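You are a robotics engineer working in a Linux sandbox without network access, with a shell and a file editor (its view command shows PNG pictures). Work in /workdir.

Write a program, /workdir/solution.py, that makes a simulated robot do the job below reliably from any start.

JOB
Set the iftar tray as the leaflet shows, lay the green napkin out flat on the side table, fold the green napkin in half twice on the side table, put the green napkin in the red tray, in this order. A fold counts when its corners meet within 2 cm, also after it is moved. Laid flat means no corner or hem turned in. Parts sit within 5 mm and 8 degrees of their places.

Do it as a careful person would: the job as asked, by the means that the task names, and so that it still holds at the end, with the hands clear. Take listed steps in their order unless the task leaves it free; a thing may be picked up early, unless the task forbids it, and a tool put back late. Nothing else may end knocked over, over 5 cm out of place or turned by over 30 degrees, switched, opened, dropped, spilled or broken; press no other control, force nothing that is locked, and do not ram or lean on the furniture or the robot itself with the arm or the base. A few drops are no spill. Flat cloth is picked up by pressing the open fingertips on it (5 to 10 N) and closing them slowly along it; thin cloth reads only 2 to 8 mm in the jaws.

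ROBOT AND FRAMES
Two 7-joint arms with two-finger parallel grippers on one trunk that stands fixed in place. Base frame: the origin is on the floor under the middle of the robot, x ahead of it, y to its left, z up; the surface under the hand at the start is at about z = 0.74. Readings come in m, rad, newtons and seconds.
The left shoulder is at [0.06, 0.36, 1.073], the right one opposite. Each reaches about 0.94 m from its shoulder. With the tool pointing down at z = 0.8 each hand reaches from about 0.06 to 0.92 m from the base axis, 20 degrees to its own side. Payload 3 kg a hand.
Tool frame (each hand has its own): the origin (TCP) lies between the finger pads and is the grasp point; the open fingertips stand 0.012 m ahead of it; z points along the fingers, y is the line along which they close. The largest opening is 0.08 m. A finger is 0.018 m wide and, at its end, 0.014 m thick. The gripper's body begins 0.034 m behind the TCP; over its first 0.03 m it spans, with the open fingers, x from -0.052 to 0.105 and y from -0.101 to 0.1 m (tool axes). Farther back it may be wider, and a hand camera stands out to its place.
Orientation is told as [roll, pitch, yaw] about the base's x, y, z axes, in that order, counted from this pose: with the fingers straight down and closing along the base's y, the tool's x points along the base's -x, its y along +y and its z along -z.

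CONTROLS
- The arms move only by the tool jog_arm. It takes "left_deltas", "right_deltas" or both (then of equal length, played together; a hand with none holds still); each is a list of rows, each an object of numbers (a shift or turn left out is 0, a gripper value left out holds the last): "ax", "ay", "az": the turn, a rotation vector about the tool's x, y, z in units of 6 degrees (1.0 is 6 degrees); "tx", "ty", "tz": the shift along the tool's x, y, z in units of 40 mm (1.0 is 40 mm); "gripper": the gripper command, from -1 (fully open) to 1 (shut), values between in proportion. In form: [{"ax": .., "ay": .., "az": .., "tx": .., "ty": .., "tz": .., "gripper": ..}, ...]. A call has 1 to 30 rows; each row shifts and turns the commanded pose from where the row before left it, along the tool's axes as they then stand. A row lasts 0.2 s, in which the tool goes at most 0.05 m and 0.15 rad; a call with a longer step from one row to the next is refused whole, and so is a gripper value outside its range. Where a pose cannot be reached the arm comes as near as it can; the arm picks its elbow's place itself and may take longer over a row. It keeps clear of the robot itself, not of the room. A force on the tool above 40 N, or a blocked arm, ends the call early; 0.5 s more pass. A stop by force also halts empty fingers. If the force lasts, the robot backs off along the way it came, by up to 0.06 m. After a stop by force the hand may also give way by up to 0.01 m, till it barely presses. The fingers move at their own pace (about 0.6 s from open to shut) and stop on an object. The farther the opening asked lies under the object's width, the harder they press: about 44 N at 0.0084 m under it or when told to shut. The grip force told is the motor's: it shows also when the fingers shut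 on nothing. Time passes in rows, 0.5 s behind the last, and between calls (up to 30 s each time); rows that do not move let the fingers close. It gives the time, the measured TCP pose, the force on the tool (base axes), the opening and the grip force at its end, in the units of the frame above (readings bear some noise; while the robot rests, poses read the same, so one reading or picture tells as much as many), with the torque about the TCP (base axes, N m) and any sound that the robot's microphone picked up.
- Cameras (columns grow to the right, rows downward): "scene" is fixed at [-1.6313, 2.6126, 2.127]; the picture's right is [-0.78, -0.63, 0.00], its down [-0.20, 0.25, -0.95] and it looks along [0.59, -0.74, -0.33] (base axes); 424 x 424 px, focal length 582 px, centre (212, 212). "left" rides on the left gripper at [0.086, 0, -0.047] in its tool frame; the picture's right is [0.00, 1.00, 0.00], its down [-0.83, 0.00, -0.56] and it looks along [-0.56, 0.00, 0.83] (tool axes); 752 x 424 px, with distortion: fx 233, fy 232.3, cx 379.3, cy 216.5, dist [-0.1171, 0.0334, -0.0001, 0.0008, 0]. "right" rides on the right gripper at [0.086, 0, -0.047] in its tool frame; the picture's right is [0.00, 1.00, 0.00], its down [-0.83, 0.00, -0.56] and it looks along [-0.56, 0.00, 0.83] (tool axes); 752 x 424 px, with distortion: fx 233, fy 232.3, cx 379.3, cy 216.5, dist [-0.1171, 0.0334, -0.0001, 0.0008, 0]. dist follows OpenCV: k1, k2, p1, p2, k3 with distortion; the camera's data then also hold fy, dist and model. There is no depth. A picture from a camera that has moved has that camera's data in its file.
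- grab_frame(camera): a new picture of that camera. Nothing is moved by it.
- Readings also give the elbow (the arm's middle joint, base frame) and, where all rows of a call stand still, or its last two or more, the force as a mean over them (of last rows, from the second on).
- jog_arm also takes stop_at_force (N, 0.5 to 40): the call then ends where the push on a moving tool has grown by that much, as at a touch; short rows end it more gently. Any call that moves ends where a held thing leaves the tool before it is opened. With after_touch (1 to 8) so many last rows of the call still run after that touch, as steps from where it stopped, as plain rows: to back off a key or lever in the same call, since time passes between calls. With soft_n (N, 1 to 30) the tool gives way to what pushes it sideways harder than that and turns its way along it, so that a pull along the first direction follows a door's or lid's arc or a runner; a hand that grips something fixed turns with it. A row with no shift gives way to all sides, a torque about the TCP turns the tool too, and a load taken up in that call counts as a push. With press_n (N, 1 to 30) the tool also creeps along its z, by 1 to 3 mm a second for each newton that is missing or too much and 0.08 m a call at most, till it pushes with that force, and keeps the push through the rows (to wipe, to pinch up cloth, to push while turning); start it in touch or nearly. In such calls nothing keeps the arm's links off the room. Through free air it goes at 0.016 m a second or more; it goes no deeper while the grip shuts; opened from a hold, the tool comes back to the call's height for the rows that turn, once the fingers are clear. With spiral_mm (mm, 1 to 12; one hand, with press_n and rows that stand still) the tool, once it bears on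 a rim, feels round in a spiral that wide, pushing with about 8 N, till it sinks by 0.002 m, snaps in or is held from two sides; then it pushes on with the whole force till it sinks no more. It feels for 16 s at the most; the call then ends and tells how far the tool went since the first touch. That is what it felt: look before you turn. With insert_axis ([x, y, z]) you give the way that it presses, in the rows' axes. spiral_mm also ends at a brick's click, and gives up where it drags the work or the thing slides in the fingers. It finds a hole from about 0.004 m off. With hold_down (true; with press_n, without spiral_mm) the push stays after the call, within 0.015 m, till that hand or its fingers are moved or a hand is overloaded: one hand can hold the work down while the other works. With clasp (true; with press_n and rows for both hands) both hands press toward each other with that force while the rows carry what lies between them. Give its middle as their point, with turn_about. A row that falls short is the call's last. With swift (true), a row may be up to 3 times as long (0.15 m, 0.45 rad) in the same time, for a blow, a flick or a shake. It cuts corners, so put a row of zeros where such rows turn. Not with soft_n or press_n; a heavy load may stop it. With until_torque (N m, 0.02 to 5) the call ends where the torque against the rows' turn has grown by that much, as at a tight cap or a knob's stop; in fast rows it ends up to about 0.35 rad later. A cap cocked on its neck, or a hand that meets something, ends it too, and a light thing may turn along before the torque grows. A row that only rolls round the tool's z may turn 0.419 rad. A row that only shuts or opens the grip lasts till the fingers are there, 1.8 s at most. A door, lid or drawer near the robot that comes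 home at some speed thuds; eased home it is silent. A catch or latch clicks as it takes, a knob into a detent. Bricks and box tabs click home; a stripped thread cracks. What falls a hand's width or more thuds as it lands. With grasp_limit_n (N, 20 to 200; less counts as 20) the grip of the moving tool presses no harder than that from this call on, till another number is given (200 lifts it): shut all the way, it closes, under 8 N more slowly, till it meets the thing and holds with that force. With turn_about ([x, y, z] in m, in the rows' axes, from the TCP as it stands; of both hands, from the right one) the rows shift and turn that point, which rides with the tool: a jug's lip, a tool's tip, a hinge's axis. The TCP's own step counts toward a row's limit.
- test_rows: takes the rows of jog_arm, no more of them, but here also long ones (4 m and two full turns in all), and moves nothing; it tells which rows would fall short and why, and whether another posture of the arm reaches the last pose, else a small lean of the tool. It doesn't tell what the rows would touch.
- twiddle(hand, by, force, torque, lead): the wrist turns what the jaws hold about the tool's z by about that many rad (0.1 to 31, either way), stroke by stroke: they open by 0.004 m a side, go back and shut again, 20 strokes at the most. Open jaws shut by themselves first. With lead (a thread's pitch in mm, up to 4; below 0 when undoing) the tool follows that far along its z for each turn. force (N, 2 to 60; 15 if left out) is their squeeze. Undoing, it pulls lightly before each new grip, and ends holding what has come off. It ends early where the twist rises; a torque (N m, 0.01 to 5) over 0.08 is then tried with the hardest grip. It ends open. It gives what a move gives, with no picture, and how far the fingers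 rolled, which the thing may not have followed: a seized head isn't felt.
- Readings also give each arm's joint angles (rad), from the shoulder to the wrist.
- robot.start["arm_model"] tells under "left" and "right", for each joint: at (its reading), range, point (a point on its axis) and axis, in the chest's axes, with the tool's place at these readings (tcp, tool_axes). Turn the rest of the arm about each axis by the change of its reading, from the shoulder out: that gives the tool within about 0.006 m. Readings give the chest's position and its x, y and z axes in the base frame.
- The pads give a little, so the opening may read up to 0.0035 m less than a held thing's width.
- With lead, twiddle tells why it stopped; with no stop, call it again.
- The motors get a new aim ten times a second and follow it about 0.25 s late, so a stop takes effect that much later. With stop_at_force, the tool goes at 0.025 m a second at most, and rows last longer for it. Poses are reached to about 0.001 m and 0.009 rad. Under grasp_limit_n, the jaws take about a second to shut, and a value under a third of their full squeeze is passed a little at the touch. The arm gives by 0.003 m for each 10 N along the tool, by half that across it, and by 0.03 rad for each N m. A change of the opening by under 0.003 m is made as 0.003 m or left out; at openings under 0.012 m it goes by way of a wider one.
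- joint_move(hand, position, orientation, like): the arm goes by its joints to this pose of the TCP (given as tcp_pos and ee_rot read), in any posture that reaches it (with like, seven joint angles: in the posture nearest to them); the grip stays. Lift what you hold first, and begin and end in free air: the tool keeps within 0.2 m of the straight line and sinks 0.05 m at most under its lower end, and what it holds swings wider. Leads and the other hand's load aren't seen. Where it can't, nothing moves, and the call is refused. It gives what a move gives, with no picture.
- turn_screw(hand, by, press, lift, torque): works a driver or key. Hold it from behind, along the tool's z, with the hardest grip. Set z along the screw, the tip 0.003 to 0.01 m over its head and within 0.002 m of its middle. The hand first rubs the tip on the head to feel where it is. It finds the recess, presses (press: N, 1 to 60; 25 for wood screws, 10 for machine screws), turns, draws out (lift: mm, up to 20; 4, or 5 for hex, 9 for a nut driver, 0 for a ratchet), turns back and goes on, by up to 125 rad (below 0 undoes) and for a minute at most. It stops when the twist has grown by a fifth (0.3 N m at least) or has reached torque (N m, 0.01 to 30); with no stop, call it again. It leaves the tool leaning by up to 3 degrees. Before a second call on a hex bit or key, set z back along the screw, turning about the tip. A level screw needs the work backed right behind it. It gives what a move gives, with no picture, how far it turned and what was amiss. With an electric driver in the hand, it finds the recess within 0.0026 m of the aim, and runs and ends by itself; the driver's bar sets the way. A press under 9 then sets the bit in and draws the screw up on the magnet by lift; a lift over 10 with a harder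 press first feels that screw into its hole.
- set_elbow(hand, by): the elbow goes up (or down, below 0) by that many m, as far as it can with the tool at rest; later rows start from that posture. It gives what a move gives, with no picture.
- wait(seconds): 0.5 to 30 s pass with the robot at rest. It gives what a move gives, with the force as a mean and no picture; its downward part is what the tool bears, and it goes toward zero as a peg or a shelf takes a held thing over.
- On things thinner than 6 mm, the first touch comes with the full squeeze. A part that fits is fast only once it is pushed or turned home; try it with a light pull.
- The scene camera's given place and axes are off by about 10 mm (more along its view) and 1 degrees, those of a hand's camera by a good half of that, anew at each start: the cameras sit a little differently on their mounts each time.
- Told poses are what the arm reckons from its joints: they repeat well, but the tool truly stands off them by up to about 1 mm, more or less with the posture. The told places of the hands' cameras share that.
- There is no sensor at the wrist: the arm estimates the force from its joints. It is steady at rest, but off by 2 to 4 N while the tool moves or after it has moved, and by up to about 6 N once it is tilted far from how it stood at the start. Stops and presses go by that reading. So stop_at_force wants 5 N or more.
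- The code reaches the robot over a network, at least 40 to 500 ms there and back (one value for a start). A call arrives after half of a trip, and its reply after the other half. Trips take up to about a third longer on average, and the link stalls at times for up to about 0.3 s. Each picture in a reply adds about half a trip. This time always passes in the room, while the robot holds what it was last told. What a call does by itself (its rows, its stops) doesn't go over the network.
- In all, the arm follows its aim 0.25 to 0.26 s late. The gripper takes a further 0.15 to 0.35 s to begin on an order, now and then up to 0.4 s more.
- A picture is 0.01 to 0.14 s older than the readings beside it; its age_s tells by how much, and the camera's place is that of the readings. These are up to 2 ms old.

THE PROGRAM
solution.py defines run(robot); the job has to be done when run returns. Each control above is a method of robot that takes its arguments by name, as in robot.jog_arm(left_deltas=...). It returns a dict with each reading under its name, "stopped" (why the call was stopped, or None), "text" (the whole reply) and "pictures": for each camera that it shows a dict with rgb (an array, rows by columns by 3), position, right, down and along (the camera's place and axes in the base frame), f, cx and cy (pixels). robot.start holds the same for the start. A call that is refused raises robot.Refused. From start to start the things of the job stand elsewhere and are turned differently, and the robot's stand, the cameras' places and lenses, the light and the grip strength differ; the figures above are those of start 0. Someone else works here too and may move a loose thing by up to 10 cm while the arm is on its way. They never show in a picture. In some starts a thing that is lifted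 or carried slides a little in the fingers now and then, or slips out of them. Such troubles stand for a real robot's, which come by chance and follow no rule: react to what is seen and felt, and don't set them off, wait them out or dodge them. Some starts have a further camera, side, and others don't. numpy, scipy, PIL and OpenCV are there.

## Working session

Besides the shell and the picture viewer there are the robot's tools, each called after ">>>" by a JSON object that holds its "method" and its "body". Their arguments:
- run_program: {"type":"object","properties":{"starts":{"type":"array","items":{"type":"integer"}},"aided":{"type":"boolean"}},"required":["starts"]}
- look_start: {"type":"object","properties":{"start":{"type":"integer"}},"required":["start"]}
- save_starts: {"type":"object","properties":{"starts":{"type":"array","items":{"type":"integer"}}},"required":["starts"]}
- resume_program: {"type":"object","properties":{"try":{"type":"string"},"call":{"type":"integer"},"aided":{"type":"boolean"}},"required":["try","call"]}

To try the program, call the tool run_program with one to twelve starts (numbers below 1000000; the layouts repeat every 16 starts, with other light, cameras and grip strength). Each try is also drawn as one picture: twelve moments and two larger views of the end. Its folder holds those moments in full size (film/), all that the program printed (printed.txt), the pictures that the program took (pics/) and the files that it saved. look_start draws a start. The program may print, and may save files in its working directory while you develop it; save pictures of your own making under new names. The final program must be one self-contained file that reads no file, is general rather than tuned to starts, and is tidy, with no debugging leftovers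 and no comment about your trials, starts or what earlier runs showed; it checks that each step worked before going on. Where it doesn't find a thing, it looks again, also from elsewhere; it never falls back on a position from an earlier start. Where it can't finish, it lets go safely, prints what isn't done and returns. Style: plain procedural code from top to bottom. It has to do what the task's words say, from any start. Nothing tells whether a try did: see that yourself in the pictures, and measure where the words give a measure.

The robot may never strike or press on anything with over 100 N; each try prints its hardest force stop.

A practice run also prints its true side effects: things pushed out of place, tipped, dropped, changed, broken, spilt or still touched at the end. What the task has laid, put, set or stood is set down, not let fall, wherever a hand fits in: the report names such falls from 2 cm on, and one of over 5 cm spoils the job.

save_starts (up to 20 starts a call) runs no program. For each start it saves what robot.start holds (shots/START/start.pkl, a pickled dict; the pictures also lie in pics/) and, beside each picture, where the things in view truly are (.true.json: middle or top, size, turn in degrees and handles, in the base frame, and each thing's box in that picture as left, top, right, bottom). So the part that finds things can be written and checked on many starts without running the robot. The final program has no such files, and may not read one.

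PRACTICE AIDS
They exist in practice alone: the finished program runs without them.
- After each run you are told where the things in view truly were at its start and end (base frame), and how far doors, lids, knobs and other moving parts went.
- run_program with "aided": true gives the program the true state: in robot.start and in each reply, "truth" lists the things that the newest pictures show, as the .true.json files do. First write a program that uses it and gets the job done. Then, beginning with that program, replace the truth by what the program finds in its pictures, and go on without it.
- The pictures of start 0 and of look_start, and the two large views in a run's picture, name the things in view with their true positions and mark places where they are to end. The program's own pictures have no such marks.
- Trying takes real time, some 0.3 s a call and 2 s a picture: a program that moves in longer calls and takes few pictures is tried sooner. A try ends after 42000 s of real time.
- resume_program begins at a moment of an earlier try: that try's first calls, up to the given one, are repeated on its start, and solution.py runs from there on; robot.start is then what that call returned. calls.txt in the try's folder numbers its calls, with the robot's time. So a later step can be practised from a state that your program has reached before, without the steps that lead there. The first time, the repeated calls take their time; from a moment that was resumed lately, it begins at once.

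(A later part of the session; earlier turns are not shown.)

View /workdir/v/a.png

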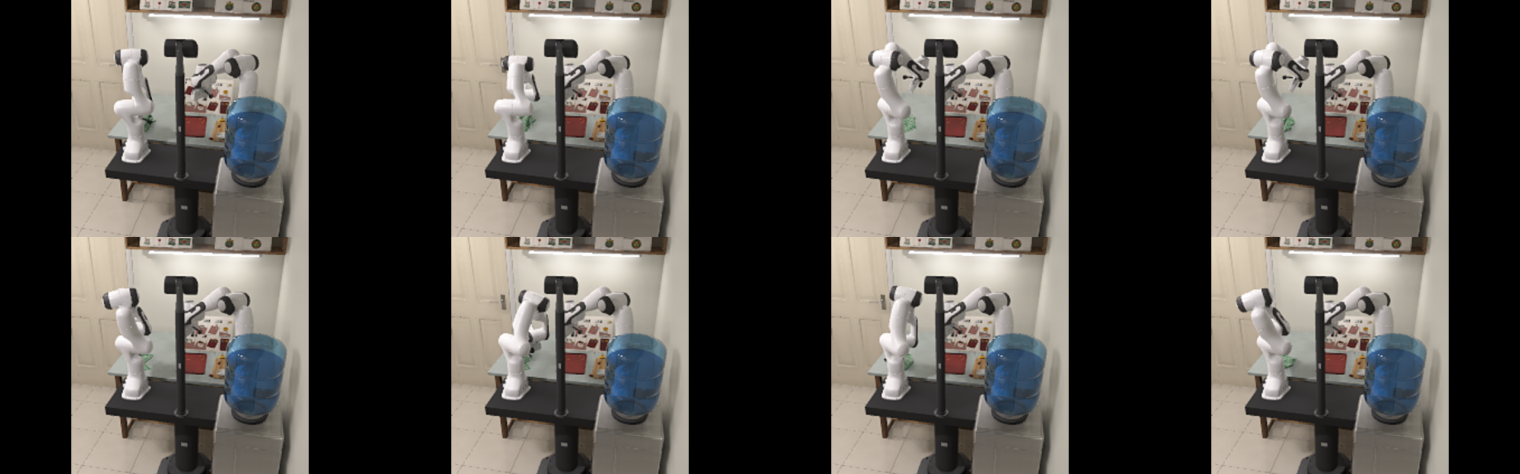

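```bash
cd /workdir; ls; wc -l src/*.py exp/*.py
```

```text
__pycache__
ba.py
build.sh
dev.py
exp
mont.py
naps.py
pics
runs
sheet.py
shots
solution.py
src
start0
t2.py
t3.py
t4.py
t5.py
tab.py
v
  125 src/a_motion.py
   91 src/b_camera.py
  119 src/c_tray.py
  176 src/d_room.py
  242 src/e_parts.py
  229 src/h_napkin.py
   70 exp/common.py
    9 exp/e1.py
   21 exp/e2.py
   18 exp/e3.py
   69 exp/e4.py
   66 exp/e5.py
   14 exp/e6.py
   14 exp/e7.py
 1263 total
```

```bash
cd /workdir; cat src/a_motion.py src/b_camera.py src/c_tray.py
```

```text
import itertools

import cv2
import numpy as np
from scipy import ndimage
from scipy.optimize import least_squares
from scipy.spatial.transform import Rotation

HANDS = ("left", "right")
UP = np.array([0.0, 0.0, 1.0])
TOOL_DOWN = np.diag([-1.0, 1.0, -1.0])
TIP = 0.012           # fingertips ahead of the TCP
MAX_GAP = 0.08

# What the program knows: the robot, its last readings, and all that it has measured.
S = {}


# ---------------------------------------------------------------- geometry

def unit(v):
    return np.asarray(v, float) / max(np.linalg.norm(v), 1e-12)


def wrap(angle, period=360.0):
    return (angle + period / 2) % period - period / 2


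def heading(v):
    return np.degrees(np.arctan2(v[1], v[0]))


def direction(degrees):
    return np.array([np.cos(np.radians(degrees)), np.sin(np.radians(degrees))])


def at(xy, z):
    return np.array([xy[0], xy[1], z], float)


def turn(axis, degrees):
    return Rotation.from_rotvec(unit(axis) * np.radians(degrees)).as_matrix()


def attitude(yaw, pitch=0.0, roll=0.0):
    """Tool axes. At yaw 0 the camera looks along +x; a positive pitch lifts it."""
    return Rotation.from_euler("xyz", [roll, pitch, yaw], degrees=True).as_matrix() @ TOOL_DOWN


# ---------------------------------------------------------------- moving

def pose(hand):
    reading = S["reading"]
    axes = Rotation.from_euler("xyz", reading[hand + "_ee_rot"]).as_matrix() @ TOOL_DOWN
    return np.array(reading[hand + "_tcp_pos"]), axes


def gap(hand):
    return S["reading"][hand + "_finger_gap"]


def force(hand):
    return np.array(S["reading"][hand + "_wrist_force"])


def grip_value(opening):
    return float(np.clip(1 - 2 * opening / MAX_GAP, -1, 1))


def jog(rows, **options):
    S["reading"] = S["robot"].jog_arm(**{hand + "_deltas": r for hand, r in rows.items()}, **options)
    return S["reading"]["stopped"]


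def angles_of(hand, axes):
    """Yaw, pitch and roll, with the yaw counted within the span of this hand's wrist."""
    roll, pitch, yaw = Rotation.from_matrix(axes @ TOOL_DOWN).as_euler("xyz", degrees=True)
    middle = 70.0 if hand == "right" else -70.0
    return np.array([middle + wrap(yaw - middle), pitch, roll])


def row_between(a, b):
    shift = a[1].T @ (b[0] - a[0]) / 0.04
    twist = Rotation.from_matrix(a[1].T @ b[1]).as_rotvec(degrees=True) / 6
    return dict(zip(("tx", "ty", "tz", "ax", "ay", "az"), map(float, (*shift, *twist))))


def rows_along(paths, step, swing=7.5):
    """Rows that lead each hand through its poses, the hands keeping pace."""
    last = {hand: pose(hand) for hand in paths}
    rows = {hand: [] for hand in paths}
    for goals in zip(*paths.values()):
        legs = {hand: (last[hand][0], np.asarray(goal[0]) - last[hand][0], angles_of(hand, last[hand][1]),
                       angles_of(hand, goal[1]) - angles_of(hand, last[hand][1]))
                for hand, goal in zip(paths, goals)}
        count = max(max(np.linalg.norm(leg[1]) / step, np.abs(leg[3]).sum() / swing) for leg in legs.values())
        count = max(1, int(np.ceil(count)))
        for hand, (place, shift, angles, change) in legs.items():
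            for part in np.arange(1, count + 1) / count:
                here = place + part * shift, attitude(*(angles + part * change))
                rows[hand].append(row_between(last[hand], here))
                last[hand] = here
    return rows


def follow(paths, step=0.045, opening=None, **options):
    """Move through the poses in paths[hand]. Gives the reason of a stop, or None."""
    rows = rows_along(paths, step)
    if opening is not None:
        for r in rows.values():
            r[0]["gripper"] = grip_value(opening)
    for first in range(0, len(next(iter(rows.values()))), 30):
        stopped = jog({hand: r[first:first + 30] for hand, r in rows.items()}, **options)
        if stopped:
            return stopped
    return None


def move(hand, place, axes=None, **options):
    return follow({hand: [(np.asarray(place, float), pose(hand)[1] if axes is None else axes)]}, **options)


def set_fingers(hand, opening, **options):
    jog({hand: [{"gripper": grip_value(opening)}]}, **options)
    return gap(hand)


# ---------------------------------------------------------------- cameras

# A hand's camera in its tool frame, as built; the true mount is measured at each start.
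CAMERA_PLACE = np.array([0.086, 0.0, -0.047])
CAMERA_AXES = np.array([[0.0, 1.0, 0.0], [-0.827, 0.0, -0.5622], [-0.5622, 0.0, 0.827]]).T


def look(hand):
    """A new picture of this hand's camera, with the pose and opening that the hand had."""
    picture = S["robot"].grab_frame(camera=hand)["pictures"][hand]
    return dict(picture, hand=hand, tool=pose(hand), gap=gap(hand))


def camera_pose(view):
    """Place and axes (right, down, along) of a view's camera, with its mount corrected."""
    mount = S["mount"][view["hand"]]
    place, axes = view["tool"]
    return place + axes @ (CAMERA_PLACE + CAMERA_AXES @ mount[:3]), axes @ CAMERA_AXES @ cv2.Rodrigues(mount[3:])[0]


def project(view, points):
    """Pixels of base-frame points; those that the lens cannot see land far outside the picture."""
    place, axes = camera_pose(view)
    local = (np.asarray(points) - place) @ axes
    depth = np.maximum(local[..., 2], 1e-6)
    x, y = np.clip(local[..., 0] / depth, -3, 3), np.clip(local[..., 1] / depth, -3, 3)
    k1, k2, p1, p2, k3 = view["dist"]
    r2 = x * x + y * y
    radial = 1 + r2 * (k1 + r2 * (k2 + r2 * k3))
    return np.stack([view["f"] * (x * radial + 2 * p1 * x * y + p2 * (r2 + 2 * x * x)) + view["cx"] - 0.5,
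                     view["fy"] * (y * radial + 2 * p2 * x * y + p1 * (r2 + 2 * y * y)) + view["cy"] - 0.5], -1)


def rays(view, pixels):
    """The camera's place and the unit directions in which it sees the pixels."""
    place, axes = camera_pose(view)
    lens = np.array([[view["f"], 0, view["cx"] - 0.5], [0, view["fy"], view["cy"] - 0.5], [0, 0, 1]])
    flat = cv2.undistortPointsIter(np.array(pixels, float).reshape(-1, 1, 2), lens, np.array(view["dist"], float),
                                   None, None, (cv2.TERM_CRITERIA_COUNT, 25, 0))[:, 0]
    ways = np.column_stack([flat, np.ones(len(flat))]) @ axes.T
    return place, ways / np.linalg.norm(ways, axis=1, keepdims=True)


def on_plane(view, pixels, z):
    place, ways = rays(view, pixels)
    return place[:2] + ways[:, :2] * ((z - place[2]) / np.minimum(ways[:, 2], -1e-3))[:, None]


def sample(image, pixels):
    pixels = np.asarray(pixels, np.float32)
    return cv2.remap(image, pixels[..., 0], pixels[..., 1], cv2.INTER_LINEAR)


def box_corners(xs, ys, zs):
    return np.array([[x, y, z] for x in xs for y in ys for z in zs])


def clear_pixels(view):
    """1 where the picture shows the room, 0 where the hand's own fingers and body may hide it."""
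    if "clear" not in view:
        clear = np.zeros(view["rgb"].shape[:2], np.uint8)
        clear[2:-2, 2:-2] = 1
        place, axes = view["tool"]
        half = view["gap"] / 2
        parts = [box_corners([0.0, 0.035], np.linspace(-0.1, 0.1, 9), [-0.032, -0.06])]
        for side in (-1, 1):
            pad = box_corners([-0.011, 0.011], side * (half + np.array([-0.003, 0.017])), [-0.012, 0.014])
            root = box_corners([-0.013, 0.013], side * (half + np.array([-0.003, 0.031])), [-0.03, -0.06])
            parts += [pad, np.vstack([pad[::2], root])]
        for part in parts:
            cv2.fillConvexPoly(clear, cv2.convexHull(project(view, place + part @ axes.T).astype(np.int32)), 0)
        view["clear"] = clear
    return view["clear"]


def plan_grid(low, high, cell):
    """The xy of every cell of a plan; rows run along x, columns along y."""
    return np.stack(np.meshgrid(np.arange(low[0], high[0], cell), np.arange(low[1], high[1], cell), indexing="ij"), -1)


def raised(xy, z):
    xy = np.asarray(xy, float)
    return np.concatenate([xy, np.full(xy.shape[:-1] + (1,), z)], -1)


def plan_of(view, grid, z):
    """The view as seen from straight above at height z, and where it is valid."""
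    pixels = project(view, raised(grid, z))
    return sample(view["rgb"], pixels).astype(np.float32), sample(clear_pixels(view), pixels) > 0


# ---------------------------------------------------------------- the tray and its two rings

TABLE_Z = 0.74
TRAY_Z = 0.744
RING_RADIUS = 0.0338
# Places on the tray as the leaflet shows it from above: x to the right, y toward the rings.
BOWL_RING = np.array([-0.046, 0.096])
GLASS_RING = np.array([0.052, 0.096])
FREE_END = np.array([0.0, -0.055])
TRAY_HALF = np.array([0.11, 0.16])


def is_red(rgb):
    r, g, b = np.moveaxis(rgb.astype(np.float32), -1, 0)
    return (r > 1.22 * g + 4) & (g - b < 0.36 * (r - g) + 0.12 * g)


def yellowness(view):
    if "yellowness" not in view:
        rgb = view["rgb"].astype(np.float32)
        view["yellowness"] = rgb[..., 1] - rgb[..., 2]
    return view["yellowness"]


def circle(count):
    return direction(np.arange(count) * 360.0 / count).T


def ring_kernel(radius, width, cell):
    """Answers to a thin bright circle, and not to the edge of a disc."""
    reach = int((radius + 4 * width) / cell)
    off = (np.hypot(*np.mgrid[-reach:reach + 1, -reach:reach + 1]) * cell - radius) / width
    kernel = (1 - off ** 2) * np.exp(-off ** 2 / 2)
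    return ((kernel - kernel.mean()) / np.abs(kernel).sum()).astype(np.float32)


def peaks(score, count, spacing):
    """The cells of the highest local maxima, best first."""
    cells = np.argwhere((score == ndimage.maximum_filter(score, spacing)) & (score > 0))
    return [tuple(c) for c in cells[np.argsort(-score[tuple(cells.T)])[:count]]]


def ring_pixels(view, centre, reach=0.007):
    """Pixels on the middle line of the printed ring near centre."""
    radii = RING_RADIUS + np.arange(-reach - 0.003, reach + 0.00301, 0.00025)
    spokes = circle(72)
    pixels = project(view, raised(centre + spokes[:, None] * radii[None, :, None], TRAY_Z))
    ridge = -ndimage.gaussian_filter1d(sample(yellowness(view), pixels), 5, axis=1, order=2, mode="nearest") * 25
    top = ridge[:, 12:-12].argmax(1) + 12
    rows = np.arange(len(spokes))
    colours = sample(view["rgb"], pixels).astype(np.float32)
    good = is_red(colours[:, :6].mean(1)) & is_red(colours[:, -6:].mean(1)) & sample(clear_pixels(view), pixels).all(1)
    good &= ridge[rows, top] > max(3.0, 0.4 * np.percentile(ridge[rows, top], 75))
    return pixels[rows, top][good]


def fit_circle(points, start, radius):
    return least_squares(lambda c: np.linalg.norm(points - c, axis=1) - radius, start, loss="soft_l1", f_scale=0.001).x


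def rings_in(view):
    """Centres of the printed rings that the view shows, and the red cells around them."""
    middle = camera_pose(view)[0][:2]
    grid = plan_grid(middle - 0.55, middle + 0.55, 0.002)
    rgb, valid = plan_of(view, grid, TRAY_Z)
    red = is_red(cv2.blur(rgb, (3, 3))) & valid
    score = cv2.filter2D((rgb[..., 1] - rgb[..., 2]) * valid, -1, ring_kernel(RING_RADIUS, 0.003, 0.002))
    score *= cv2.blur(red.astype(np.float32), (17, 17)) > 0.6
    rings = []
    for cell in peaks(score, 4, 25):
        pixels = ring_pixels(view, grid[cell])
        if len(pixels) >= 36:
            rings.append(fit_circle(on_plane(view, pixels, TRAY_Z), grid[cell], RING_RADIUS))
    return rings, grid[red]


def placed(frame, points):
    """Base xy of points given in a frame (x, y, heading of its first axis)."""
    return frame[:2] + np.asarray(points) @ np.array([direction(frame[2]), direction(frame[2] + 90)])


def within(frame, points):
    return (np.asarray(points) - frame[:2]) @ np.array([direction(frame[2]), direction(frame[2] + 90)]).T


def tray_from_rings(view):
    """The frame of the empty tray, or None if the view does not show both rings."""
    rings, red = rings_in(view)
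    best, most = None, 3000
    for bowl in rings:
        for glass in rings:
            if abs(np.linalg.norm(glass - bowl) - (GLASS_RING - BOWL_RING)[0]) < 0.012:
                frame = np.array([0.0, 0.0, heading(glass - bowl)])
                frame[:2] = (bowl + glass) / 2 - placed(frame, (BOWL_RING + GLASS_RING) / 2)
                inside = (np.abs(within(frame, red)) < TRAY_HALF).all(1).sum()
                if inside > most:
                    best, most = frame, inside
    return best


def fit_mount(hand, views, tray):
    """Fit the camera's mount and the tray's frame to the rings in the views. Gives the frame and the misfit."""
    seen = []
    for view in views:
        for centre in rings_in(view)[0]:
            ring = min((BOWL_RING, GLASS_RING), key=lambda r: np.linalg.norm(placed(tray, r) - centre))
            seen.append((view, ring, ring_pixels(view, centre)))
    if len(seen) < 6:
        return tray, np.inf

    def misfit(x):
        S["mount"][hand] = x[:6].copy()
        radii = [np.linalg.norm(on_plane(view, pixels, TRAY_Z) - placed(x[6:], ring), axis=1) for view, ring, pixels in seen]
        return np.concatenate([np.concatenate(radii) - RING_RADIUS, np.repeat(0.01 * x[:6], 25)])

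    fit = least_squares(misfit, np.r_[S["mount"][hand], tray], loss="soft_l1", f_scale=0.0005, x_scale=[0.01] * 8 + [1])
    return fit.x[6:], float(np.sqrt(np.mean(misfit(fit.x) ** 2)))
```

```bash
cd /workdir; cat src/d_room.py src/e_parts.py
```

```text
# ---------------------------------------------------------------- the leaflet, and room for the hands

LEAFLET_LEAN = np.radians(28)
# The red patches in the leaflet's lower row of panels: across the sheet, and up along it.
LEAFLET_PATCHES = ([(0.116, 0.019), (0.187, 0.019), (0.187, 0.122), (0.116, 0.122)],
                   [(0.028, 0.112), (0.096, 0.104), (0.073, 0.035), (0.006, 0.045)],
                   [(-0.198, 0.014), (-0.078, 0.014), (-0.078, 0.06), (-0.19, 0.06)],
                   [(-0.078, 0.014), (0.0, 0.014), (0.0, 0.03), (-0.078, 0.03)])
SHOULDER = {"left": np.array([0.06, 0.36, 1.073]), "right": np.array([0.06, -0.36, 1.073])}


def on_leaflet(frame, grid):
    """Base points of sheet points (up, across); the frame lies in the middle of the sheet's foot."""
    xy = placed(frame, np.stack([grid[..., 1], grid[..., 0] * np.sin(LEAFLET_LEAN)], -1))
    return np.concatenate([xy, TABLE_Z + grid[..., :1] * np.cos(LEAFLET_LEAN)], -1)


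def find_leaflet(view):
    """The leaflet's frame and how well it matches the view (1 at best)."""
    cell = 0.005
    model = np.zeros((27, 85), np.float32)
    for patch in LEAFLET_PATCHES:
        cv2.fillPoly(model, [np.round((np.array(patch) + [0.21, 0]) / cell).astype(np.int32)], 1)
    rgb = cv2.blur(view["rgb"], (3, 3)).astype(np.float32)
    red = np.where(clear_pixels(view), is_red(rgb) & (rgb[..., 0] > 1.3 * rgb[..., 1]), 0.4).astype(np.float32)
    grid = plan_grid([0, -0.65], [0.134, 0.65], cell)
    best, best_match = None, -1.0
    for x in np.arange(0.52, 0.96, 0.008):
        for yaw in np.arange(-123.0, -56.0, 3.0):
            frame = np.array([x, view["position"][1], yaw])
            match = cv2.matchTemplate(sample(red, project(view, on_leaflet(frame, grid))), model, cv2.TM_CCOEFF_NORMED)[0]
            if match.max() > best_match:
                best, best_match = np.r_[placed(frame, [grid[0, match.argmax() + 42, 1], 0]), yaw], match.max()
    return best, best_match


def note_leaflet(frame):
    sheet = on_leaflet(frame, plan_grid([0, -0.215], [0.305, 0.216], 0.01)).reshape(-1, 3)
    stand = raised(placed(frame, plan_grid([-0.215, 0], [0.216, 0.2], 0.01).reshape(-1, 2)), TABLE_Z + 0.003)
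    S["leaflet"] = frame
    S["obstacles"]["leaflet"] = np.vstack([sheet, stand])


def note_tray(frame):
    cells = plan_grid(-TRAY_HALF, TRAY_HALF + 0.001, 0.005).reshape(-1, 2)
    rim = cells[(np.abs(cells) > TRAY_HALF - 0.006).any(1)]
    S["tray"] = frame
    S["obstacles"]["tray"] = raised(placed(frame, rim), TABLE_Z + 0.016)


def hand_boxes(opening):
    """The hand as boxes (low corner, high corner) in its tool frame; the fingers come first."""
    half = opening / 2
    return np.array([[[-0.009, half, -0.01], [0.009, half + 0.014, TIP]],
                     [[-0.009, -half - 0.014, -0.01], [0.009, -half, TIP]],
                     [[-0.011, half + 0.003, -0.034], [0.011, half + 0.026, -0.01]],
                     [[-0.011, -half - 0.026, -0.034], [0.011, -half - 0.003, -0.01]],
                     [[-0.026, -0.103, -0.11], [0.026, 0.103, -0.034]],
                     [[-0.052, -0.02, -0.11], [-0.026, 0.02, -0.034]],
                     [[0.026, -0.025, -0.1], [0.106, 0.025, -0.034]],
                     [[-0.055, -0.06, -0.3], [0.06, 0.06, -0.09]]])


def clearance(place, axes, opening=MAX_GAP, ignore=()):
    """The least distance of the hand in this pose from the known things, the wall and, fingers aside, the table."""
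    boxes = hand_boxes(opening)
    body = place + np.vstack([box_corners(*box.T) for box in boxes[4:]]) @ axes.T
    least = min(0.1, body[:, 2].min() - TABLE_Z, body[:, 1].min() - S["wall"])
    for name, points in S["obstacles"].items():
        near = points[np.abs(points - place).max(1) < 0.33]
        if name not in ignore and len(near):
            local = ((near - place) @ axes)[:, None]
            outside = np.maximum(boxes[:, 0] - local, local - boxes[:, 1])
            least = min(least, (np.linalg.norm(np.maximum(outside, 0), axis=2) + np.minimum(outside.max(2), 0)).min())
    return least


def reach_margin(hand, place, axes):
    """How far the pose lies inside the arm's reach, in metres; below 0 it is out of reach."""
    arm = place - 0.207 * axes[:, 2] - SHOULDER[hand]
    outward = unit(at(arm, 0) - axes[:, 2] * (at(arm, 0) @ axes[:, 2]))
    length = np.linalg.norm(arm - 0.088 * outward)
    twist = np.degrees(np.arctan2(-outward @ axes[:, 1], -outward @ axes[:, 0]))
    twist = wrap(twist - (45 if hand == "right" else -45))
    return min(0.7 - length, length - 0.23, (148 - abs(twist)) * 0.003)


def in_reach(hand, place, axes):
    """The pose at place, leaned toward or away from the shoulder as little as the arm needs."""
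    place = np.asarray(place, float)
    hinge = np.cross(place - SHOULDER[hand], UP)
    leaned = (turn(hinge, lean) @ axes for lean in sorted(range(-45, 46, 3), key=abs))
    return place, next((a for a in leaned if reach_margin(hand, place, a) > 0), axes)


def viewing_pose(target, yaw, pitch, distance):
    """The pose in which the camera sees target from that distance, well clear of the fingers."""
    axes = attitude(yaw, pitch)
    sight = axes @ np.array([-np.sin(np.radians(42)), 0, np.cos(np.radians(42))])
    return target - distance * sight - axes @ CAMERA_PLACE, axes


def way_is_clear(hand, start, goal, opening=MAX_GAP, ignore=(), margin=0.012):
    first, last = angles_of(hand, start[1]), angles_of(hand, goal[1])
    count = int(max(np.linalg.norm(goal[0] - start[0]) / 0.02, np.abs(last - first).sum() / 10)) + 2
    return all(clearance(start[0] + part * (goal[0] - start[0]), attitude(*(first + part * (last - first))), opening, ignore) > margin
               for part in np.linspace(0, 1, count)[1:-1])


def route(hand, goal, lowest=0.0, opening=MAX_GAP, ignore=()):
    """Poses that lead to goal: up as far as is needed, across, and down."""
    start = pose(hand)
    for back in (0.0, 0.08):
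        for z in np.arange(max(lowest, min(start[0][2], goal[0][2])), 1.06, 0.02):
            path = [(at(p, max(z, p[2])), axes) for p, axes in (start, goal)]
            if back:
                path[1:1] = [(p - [back if p[0] > 0.45 else 0, 0, 0], axes) for p, axes in path]
            if all(way_is_clear(hand, a, b, opening, ignore) for a, b in zip(path, path[1:])):
                return path + [goal]
    return [(at(p, max(1.06, p[2])), axes) for p, axes in (start, goal)] + [goal]


def look_at(hand, target, yaw, pitch=25.0, distance=0.24):
    """A view of target from about the asked side, or None if the hand finds no room for it."""
    for more_yaw in (0, 20, -20, 45, -45):
        for more_pitch, farther in ((0, 0), (0, 0.04), (-15, 0.02), (-15, 0.07), (-30, 0.05), (-30, 0.12), (-40, 0.16)):
            goal = viewing_pose(target, yaw + more_yaw, max(pitch + more_pitch, -20), distance + farther)
            if reach_margin(hand, *goal) > 0 and clearance(*goal) > 0.025:
                if follow({hand: route(hand, goal)}, opening=MAX_GAP):
                    return None
                return look(hand)
    return None


def bearing(hand, xy):
    return heading(np.asarray(xy)[:2] - SHOULDER[hand][:2])


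def park(hand):
    side = 1 if hand == "left" else -1
    y = S["tray"][1] + (0.5 if hand == "left" else -0.3)
    follow({hand: route(hand, (np.array([0.42, y, 1.0]), attitude(-20 * side)))})


def calibrate(hand):
    """Look at the two rings from several sides and fit the camera's mount to them."""
    side = 1 if hand == "right" else -1
    target = at(placed(S["tray"], (BOWL_RING + GLASS_RING) / 2), TRAY_Z)
    views = [look_at(hand, target, bearing(hand, target) + side * yaw, pitch, distance)
             for yaw, pitch, distance in ((-50, 28, 0.25), (0, -5, 0.3), (55, 30, 0.34), (115, 20, 0.25))]
    frame, misfit = fit_mount(hand, [view for view in views if view], S["tray"])
    return frame if misfit < 0.0007 else None


def find_tray(hand):
    """Find the empty tray from above, looking from further places if need be."""
    y = S["tray"][1] if "tray" in S else pose(hand)[0][1] + 0.05
    for x, aside in ((0.5, 0.0), (0.58, 0.1), (0.45, -0.1), (0.5, 0.2)):
        move(hand, [x, y + aside, 1.05], attitude(0, 20), opening=MAX_GAP)
        frame = tray_from_rings(look(hand))
        if frame is not None:
            note_tray(frame)
            return True
    return False


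def locate_leaflet(hand):
    for aside in (0.0, 0.12, -0.12):
        move(hand, [0.53, S["tray"][1] + aside, 1.05], attitude(0, -12))
        frame, match = find_leaflet(look(hand))
        if match > 0.55:
            note_leaflet(frame)
            return True
    return False


# ---------------------------------------------------------------- finding the parts

# A part is known by a point on its axis and that axis: the middle of the rim for the coaster, the bowl
# and the glass, the middle of the disc for the cover, the middle for a date.
RADIUS = {"coaster": 0.0297, "bowl": 0.0417, "glass": 0.029, "cover": 0.031, "date": 0.009}
HEIGHT = {"coaster": 0.016, "bowl": 0.025, "glass": 0.088, "cover": 0.009, "date": 0.0087}    # of that point
GLASS_FOOT_RADIUS = 0.024
GLASS_SLOPE = np.arctan2(RADIUS["glass"] - GLASS_FOOT_RADIUS, HEIGHT["glass"])
KNOB_RADIUS = 0.007
KNOB_TOP = 0.024       # above the cover's disc
DATE_LENGTH = 0.036
BOARD_Z = 0.75


def line_maps(view):
    """For eight directions, how clearly an edge or a thin line runs that way through each pixel."""
    if "lines" not in view:
        rgb = view["rgb"].astype(np.float32)
        rows, columns = np.mgrid[-7:8, -7:8]
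        energy = []
        for angle in np.arange(8) * np.pi / 8:
            along = columns * np.cos(angle) + rows * np.sin(angle)
            across = rows * np.cos(angle) - columns * np.sin(angle)
            bell = np.exp(-along ** 2 / 14 - across ** 2 / 2.2)
            kernels = [shape * bell - bell * (shape * bell).sum() / bell.sum() for shape in (across, across ** 2)]
            energy.append(np.sqrt(sum(cv2.filter2D(channel, -1, kernel / np.linalg.norm(kernel)) ** 2 for kernel in kernels
                                      for channel in (rgb.mean(2), 0.4 * (rgb[..., 0] - rgb[..., 2])))))
        energy = np.array(energy)
        usual = energy.mean(0)
        scale = 1.5 * np.median(usual) + 0.7 * cv2.GaussianBlur(usual, (0, 0), 5) + 0.7 * energy.max(0) + 1.0
        view["lines"] = ((energy - usual) / scale * clear_pixels(view)).astype(np.float16)
    return view["lines"]


def crosswise(axis, hint):
    """Two unit vectors across each axis, the first also across hint."""
    first = np.cross(axis, hint)
    first /= np.linalg.norm(first, axis=-1, keepdims=True) + 1e-12
    return first, np.cross(axis, first)


def loop(centre, first, second, count):
    spokes = circle(count)[np.r_[:count, 0]]
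    return centre[:, None] + spokes[:, :1] * first[:, None] + spokes[:, 1:] * second[:, None]


def outlines(kind, centre, axis, eye):
    """The curves by which a part shows from eye, for a stack of its possible poses."""
    if kind == "date":
        def stretch(v, factor):
            return v + axis * (v * axis).sum(1, keepdims=True) * (factor - 1)
        factor = DATE_LENGTH / 2 / RADIUS[kind]
        sight = stretch(eye - centre, 1 / factor)
        first, second = crosswise(sight / np.linalg.norm(sight, axis=1, keepdims=True), axis)
        return [loop(centre, stretch(first, factor) * RADIUS[kind], stretch(second, factor) * RADIUS[kind], 24)]
    first, second = crosswise(axis, eye - centre)
    radius = RADIUS[kind] - (0.0 if kind == "cover" else 0.0007)
    curves = [loop(centre, first * radius, second * radius, 20 if kind == "glass" else 36)]
    if kind == "cover":
        curves.append(loop(centre + KNOB_TOP * axis, first * KNOB_RADIUS, second * KNOB_RADIUS, 12))
    if kind == "glass":
        foot = centre - HEIGHT[kind] * axis
        curves.append(loop(foot, first * GLASS_FOOT_RADIUS, second * GLASS_FOOT_RADIUS, 14))
        curves += [np.linspace(foot + side * first * GLASS_FOOT_RADIUS, centre + side * first * radius, 11, axis=1) for side in (-1, 1)]
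    return curves


def outline_match(views, kind, centre, axis):
    """How well each pose's outlines lie on lines in the views, from about 0 to 1."""
    total, seen = np.zeros(len(centre)), np.zeros(len(centre))
    for view in views:
        curves = [project(view, curve) for curve in outlines(kind, centre, axis, camera_pose(view)[0])]
        middle = np.concatenate([(c[:, 1:] + c[:, :-1]) / 2 for c in curves], 1)
        way = np.concatenate([c[:, 1:] - c[:, :-1] for c in curves], 1)
        layer = np.round(np.arctan2(way[..., 1], way[..., 0]) * 8 / np.pi).astype(int) % 8
        maps = line_maps(view)
        middle = np.clip(middle, 0, np.array(maps.shape[:0:-1]) - 1.001)
        (column, row), (u, v) = np.moveaxis(middle.astype(int), -1, 0), np.moveaxis(middle % 1, -1, 0)
        total += ((maps[layer, row, column] * (1 - u) + maps[layer, row, column + 1] * u) * (1 - v)
                  + (maps[layer, row + 1, column] * (1 - u) + maps[layer, row + 1, column + 1] * u) * v).mean(1)
        seen += clear_pixels(view)[row, column].mean(1)
    return total / np.maximum(seen, max(0.8, 0.6 * len(views)))


def refine(views, part, shift=0.004, lean=0.1, rise=None):
    """The pose near the part's that matches the views best."""
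    random = np.random.default_rng(0)
    mean = np.r_[part["centre"], part["axis"]]
    spread = np.diag([shift, shift, shift if rise is None else rise, lean, lean, lean]) ** 2
    for _ in range(9):
        tries = random.multivariate_normal(mean, spread, 240)
        tries[:, 3:] /= np.linalg.norm(tries[:, 3:], axis=1, keepdims=True)
        match = outline_match(views, part["kind"], tries[:, :3], tries[:, 3:])
        best = tries[np.argsort(-match)[:20]]
        mean, spread = best.mean(0), 0.8 * np.cov(best.T) + 0.2 * spread
    return dict(part, centre=mean[:3], axis=unit(mean[3:]), match=float(match.max()))


def best_of(views, kind, centre, axis):
    axis = np.broadcast_to(axis, centre.shape)
    match = np.concatenate([outline_match(views, kind, centre[i:i + 2000], axis[i:i + 2000]) for i in range(0, len(centre), 2000)])
    return {"kind": kind, "centre": centre[match.argmax()], "axis": axis[match.argmax()], "match": float(match.max())}


def colour_at(views, centre, radius):
    """The median colour of a level disc over the views that see it."""
    points = raised(centre[:2] + circle(12)[None] * np.array([0.3, 0.65, 1.0])[:, None, None] * radius, centre[2])
    colours = [sample(view["rgb"], project(view, points))[sample(clear_pixels(view), project(view, points)) > 0] for view in views]
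    colours = np.vstack(colours)
    return np.median(colours, 0) + 1.0 if len(colours) else np.zeros(3)


def is_yellow(rgb):
    r, g, b = np.moveaxis(rgb.astype(np.float32), -1, 0)
    return (g - b > 0.4 * r) & (r > g) & (r > 50)


def is_green(rgb):
    r, g, b = np.moveaxis(rgb.astype(np.float32), -1, 0)
    return (g - r > 0.2 * g + 2) & (g - b > 0.12 * g)


def has_its_colour(views, part):
    kind = part["kind"]
    colour = colour_at(views, part["centre"], RADIUS[kind] * 0.65)
    if kind == "date":
        return colour[0] > 1.4 * colour[1] and not is_yellow(colour)
    if kind == "cover":
        return bool(is_yellow(colour))
    return kind == "glass" or np.ptp(colour) < 0.33 * colour.max()


def over_views(views, grid, z, measure):
    """The mean over the views of a measure of their plans at height z, leaving out the one that gives most."""
    layers = []
    for view in views:
        rgb, valid = plan_of(view, grid, z)
        layers.append(np.where(valid, measure(rgb, cv2.erode(valid.astype(np.float32), np.ones((5, 5)))), np.nan))
    count = np.isfinite(layers).sum(0)
    layers = np.nan_to_num(layers)
    return np.where(count > 1, (layers.sum(0) - 0.8 * layers.max(0)) / (count - 0.8), layers.sum(0) * (1 if len(views) == 1 else 0.3))


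def roundness(rgb, valid, radius, cell):
    """For each cell of a plan, how much of a circle round it is an edge."""
    grey = cv2.GaussianBlur(np.log(rgb + 25), (0, 0), 0.7)
    slope = np.gradient(grey, axis=0) + 1j * np.gradient(grey, axis=1)
    doubled = (slope ** 2).sum(2)
    doubled *= valid / (np.abs(doubled) + 0.002)
    reach = int(radius / cell) + 4
    offset = np.add.outer(np.arange(-reach, reach + 1), 1j * np.arange(-reach, reach + 1))
    kernel = np.exp(-((np.abs(offset) * cell - radius) / 0.003) ** 2 + 2j * np.angle(offset))
    kernel /= np.abs(kernel).sum()
    return cv2.filter2D(doubled.real.copy(), -1, kernel.real.copy()) + cv2.filter2D(doubled.imag.copy(), -1, kernel.imag.copy())


def likely_spots(views, kind, low, high, count):
    """Places within the bounds where a level part of this kind may be."""
    cell = 0.002
    grid = plan_grid(np.asarray(low) - 0.05, np.asarray(high) + 0.05, cell)
    z = 0.746 + HEIGHT[kind]

    def measure(rgb, valid):
        if kind == "cover":
            return cv2.GaussianBlur(is_yellow(rgb) * valid, (0, 0), 8)
        if kind == "date":
            light = cv2.GaussianBlur(np.log(rgb[..., 0] + rgb[..., 2] + 10), (0, 0), 1)
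            dark = cv2.morphologyEx(light, cv2.MORPH_BLACKHAT, cv2.getStructuringElement(cv2.MORPH_ELLIPSE, (21, 21)))
            dark *= rgb[..., 0] > 1.3 * rgb[..., 1]
            return cv2.GaussianBlur(cv2.erode(dark, np.ones((4, 4))), (0, 0), 3)
        return roundness(rgb, valid, RADIUS[kind] - 0.001, cell)

    score = over_views(views, grid, z, measure) * ((grid > low) & (grid < high)).all(2) * off_leaflet(grid)
    return [at(grid[spot], z) for spot in peaks(score, count, 9)]


def off_leaflet(xy):
    across, back = np.moveaxis(within(S["leaflet"], xy), -1, 0)
    return (np.abs(across) > 0.21) | (back < 0)


def lying_glass_poses(spot, reach, step):
    """Rim centres and axes of a glass that lies on its side with its middle near spot."""
    middles = raised(plan_grid(spot[:2] - reach, spot[:2] + reach, step).reshape(-1, 2), spot[2])
    axes = raised(circle(24) * np.cos(GLASS_SLOPE), np.sin(GLASS_SLOPE))
    middles, axes = np.repeat(middles, len(axes), 0), np.tile(axes, (len(middles), 1))
    return middles + axes * HEIGHT["glass"] / 2, axes


def lying_glass_spots(views, low, high, others, count):
    """Places where the views show lines that none of the other things accounts for."""
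    grid = plan_grid(low, high, 0.002)
    z = TABLE_Z + 0.027
    free = off_leaflet(grid)
    for part in others:
        free &= np.linalg.norm(grid - part["centre"][:2], axis=2) > RADIUS[part["kind"]] + 0.02
    total, seen = 0.0, 0.5
    for view in views:
        pixels = project(view, raised(grid, z))
        rgb = cv2.GaussianBlur(view["rgb"].astype(np.float32), (0, 0), 1.5)
        tint = cv2.medianBlur((100 + 150 * (rgb[..., 0] - rgb[..., 2]) / (rgb.max(2) + 10)).clip(0, 255).astype(np.uint8), 9)
        plain = (cv2.morphologyEx(tint, cv2.MORPH_GRADIENT, np.ones((11, 11))) < 22) & (clear_pixels(view) > 0)
        plain = plain.astype(np.uint8)
        sheet = project(view, S["obstacles"]["leaflet"])
        cv2.fillConvexPoly(plain, cv2.convexHull(np.clip(sheet, -30, np.array(plain.shape[::-1]) + 30).astype(np.int32)), 0)
        lines = np.maximum(line_maps(view).max(0).astype(np.float32) - 0.3, 0) * plain
        total = total + cv2.GaussianBlur(sample(lines, pixels) * free, (0, 0), 12)
        seen = seen + cv2.GaussianBlur(sample(clear_pixels(view), pixels).astype(np.float32), (0, 0), 12)
    return [at(grid[spot], z) for spot in peaks(total / seen * free, count, 25)]


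def find_parts(views, kind, low, high, others=(), count=1):
    """Up to count parts of a kind within the bounds, best match first, none of them in the place of others."""
    found = []
    for spot in likely_spots(views, kind, low, high, 3 + 2 * count):
        part = {"kind": kind, "centre": spot, "axis": UP}
        if has_its_colour(views, part):
            if kind == "date":
                part = best_of(views, kind, np.tile(spot, (12, 1)), raised(circle(24)[:12], 0))
            found.append(refine(views, part, 0.003, 0.03 if kind == "glass" else 0.15))
    if kind == "glass" and max([part["match"] for part in found], default=0) < 0.4:
        for spot in lying_glass_spots(views, low, high, others, 3):
            found.append(refine(views, best_of(views, kind, *lying_glass_poses(spot, 0.039, 0.003)), 0.003, 0.06))
    kept = []
    for part in sorted(found, key=lambda p: -p["match"]):
        apart = all(np.linalg.norm(middle_of(part) - middle_of(other)) > 0.7 * (RADIUS[kind] + RADIUS[other["kind"]])
                    for other in [*others, *kept])
        if apart and part["match"] > (0.16 if kind == "glass" else 0.28) and has_its_colour(views, part):
            kept.append(part)
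    return kept[:count]


def middle_of(part):
    return part["centre"] - part["axis"] * (HEIGHT["glass"] / 2 if part["kind"] == "glass" else 0.0)


def tilt_of(part):
    """Degrees by which the part leans from the way it is to sit."""
    slope = np.degrees(np.arcsin(np.clip(part["axis"][2], -1, 1)))
    return abs(slope) if part["kind"] == "date" else 90 - slope
```

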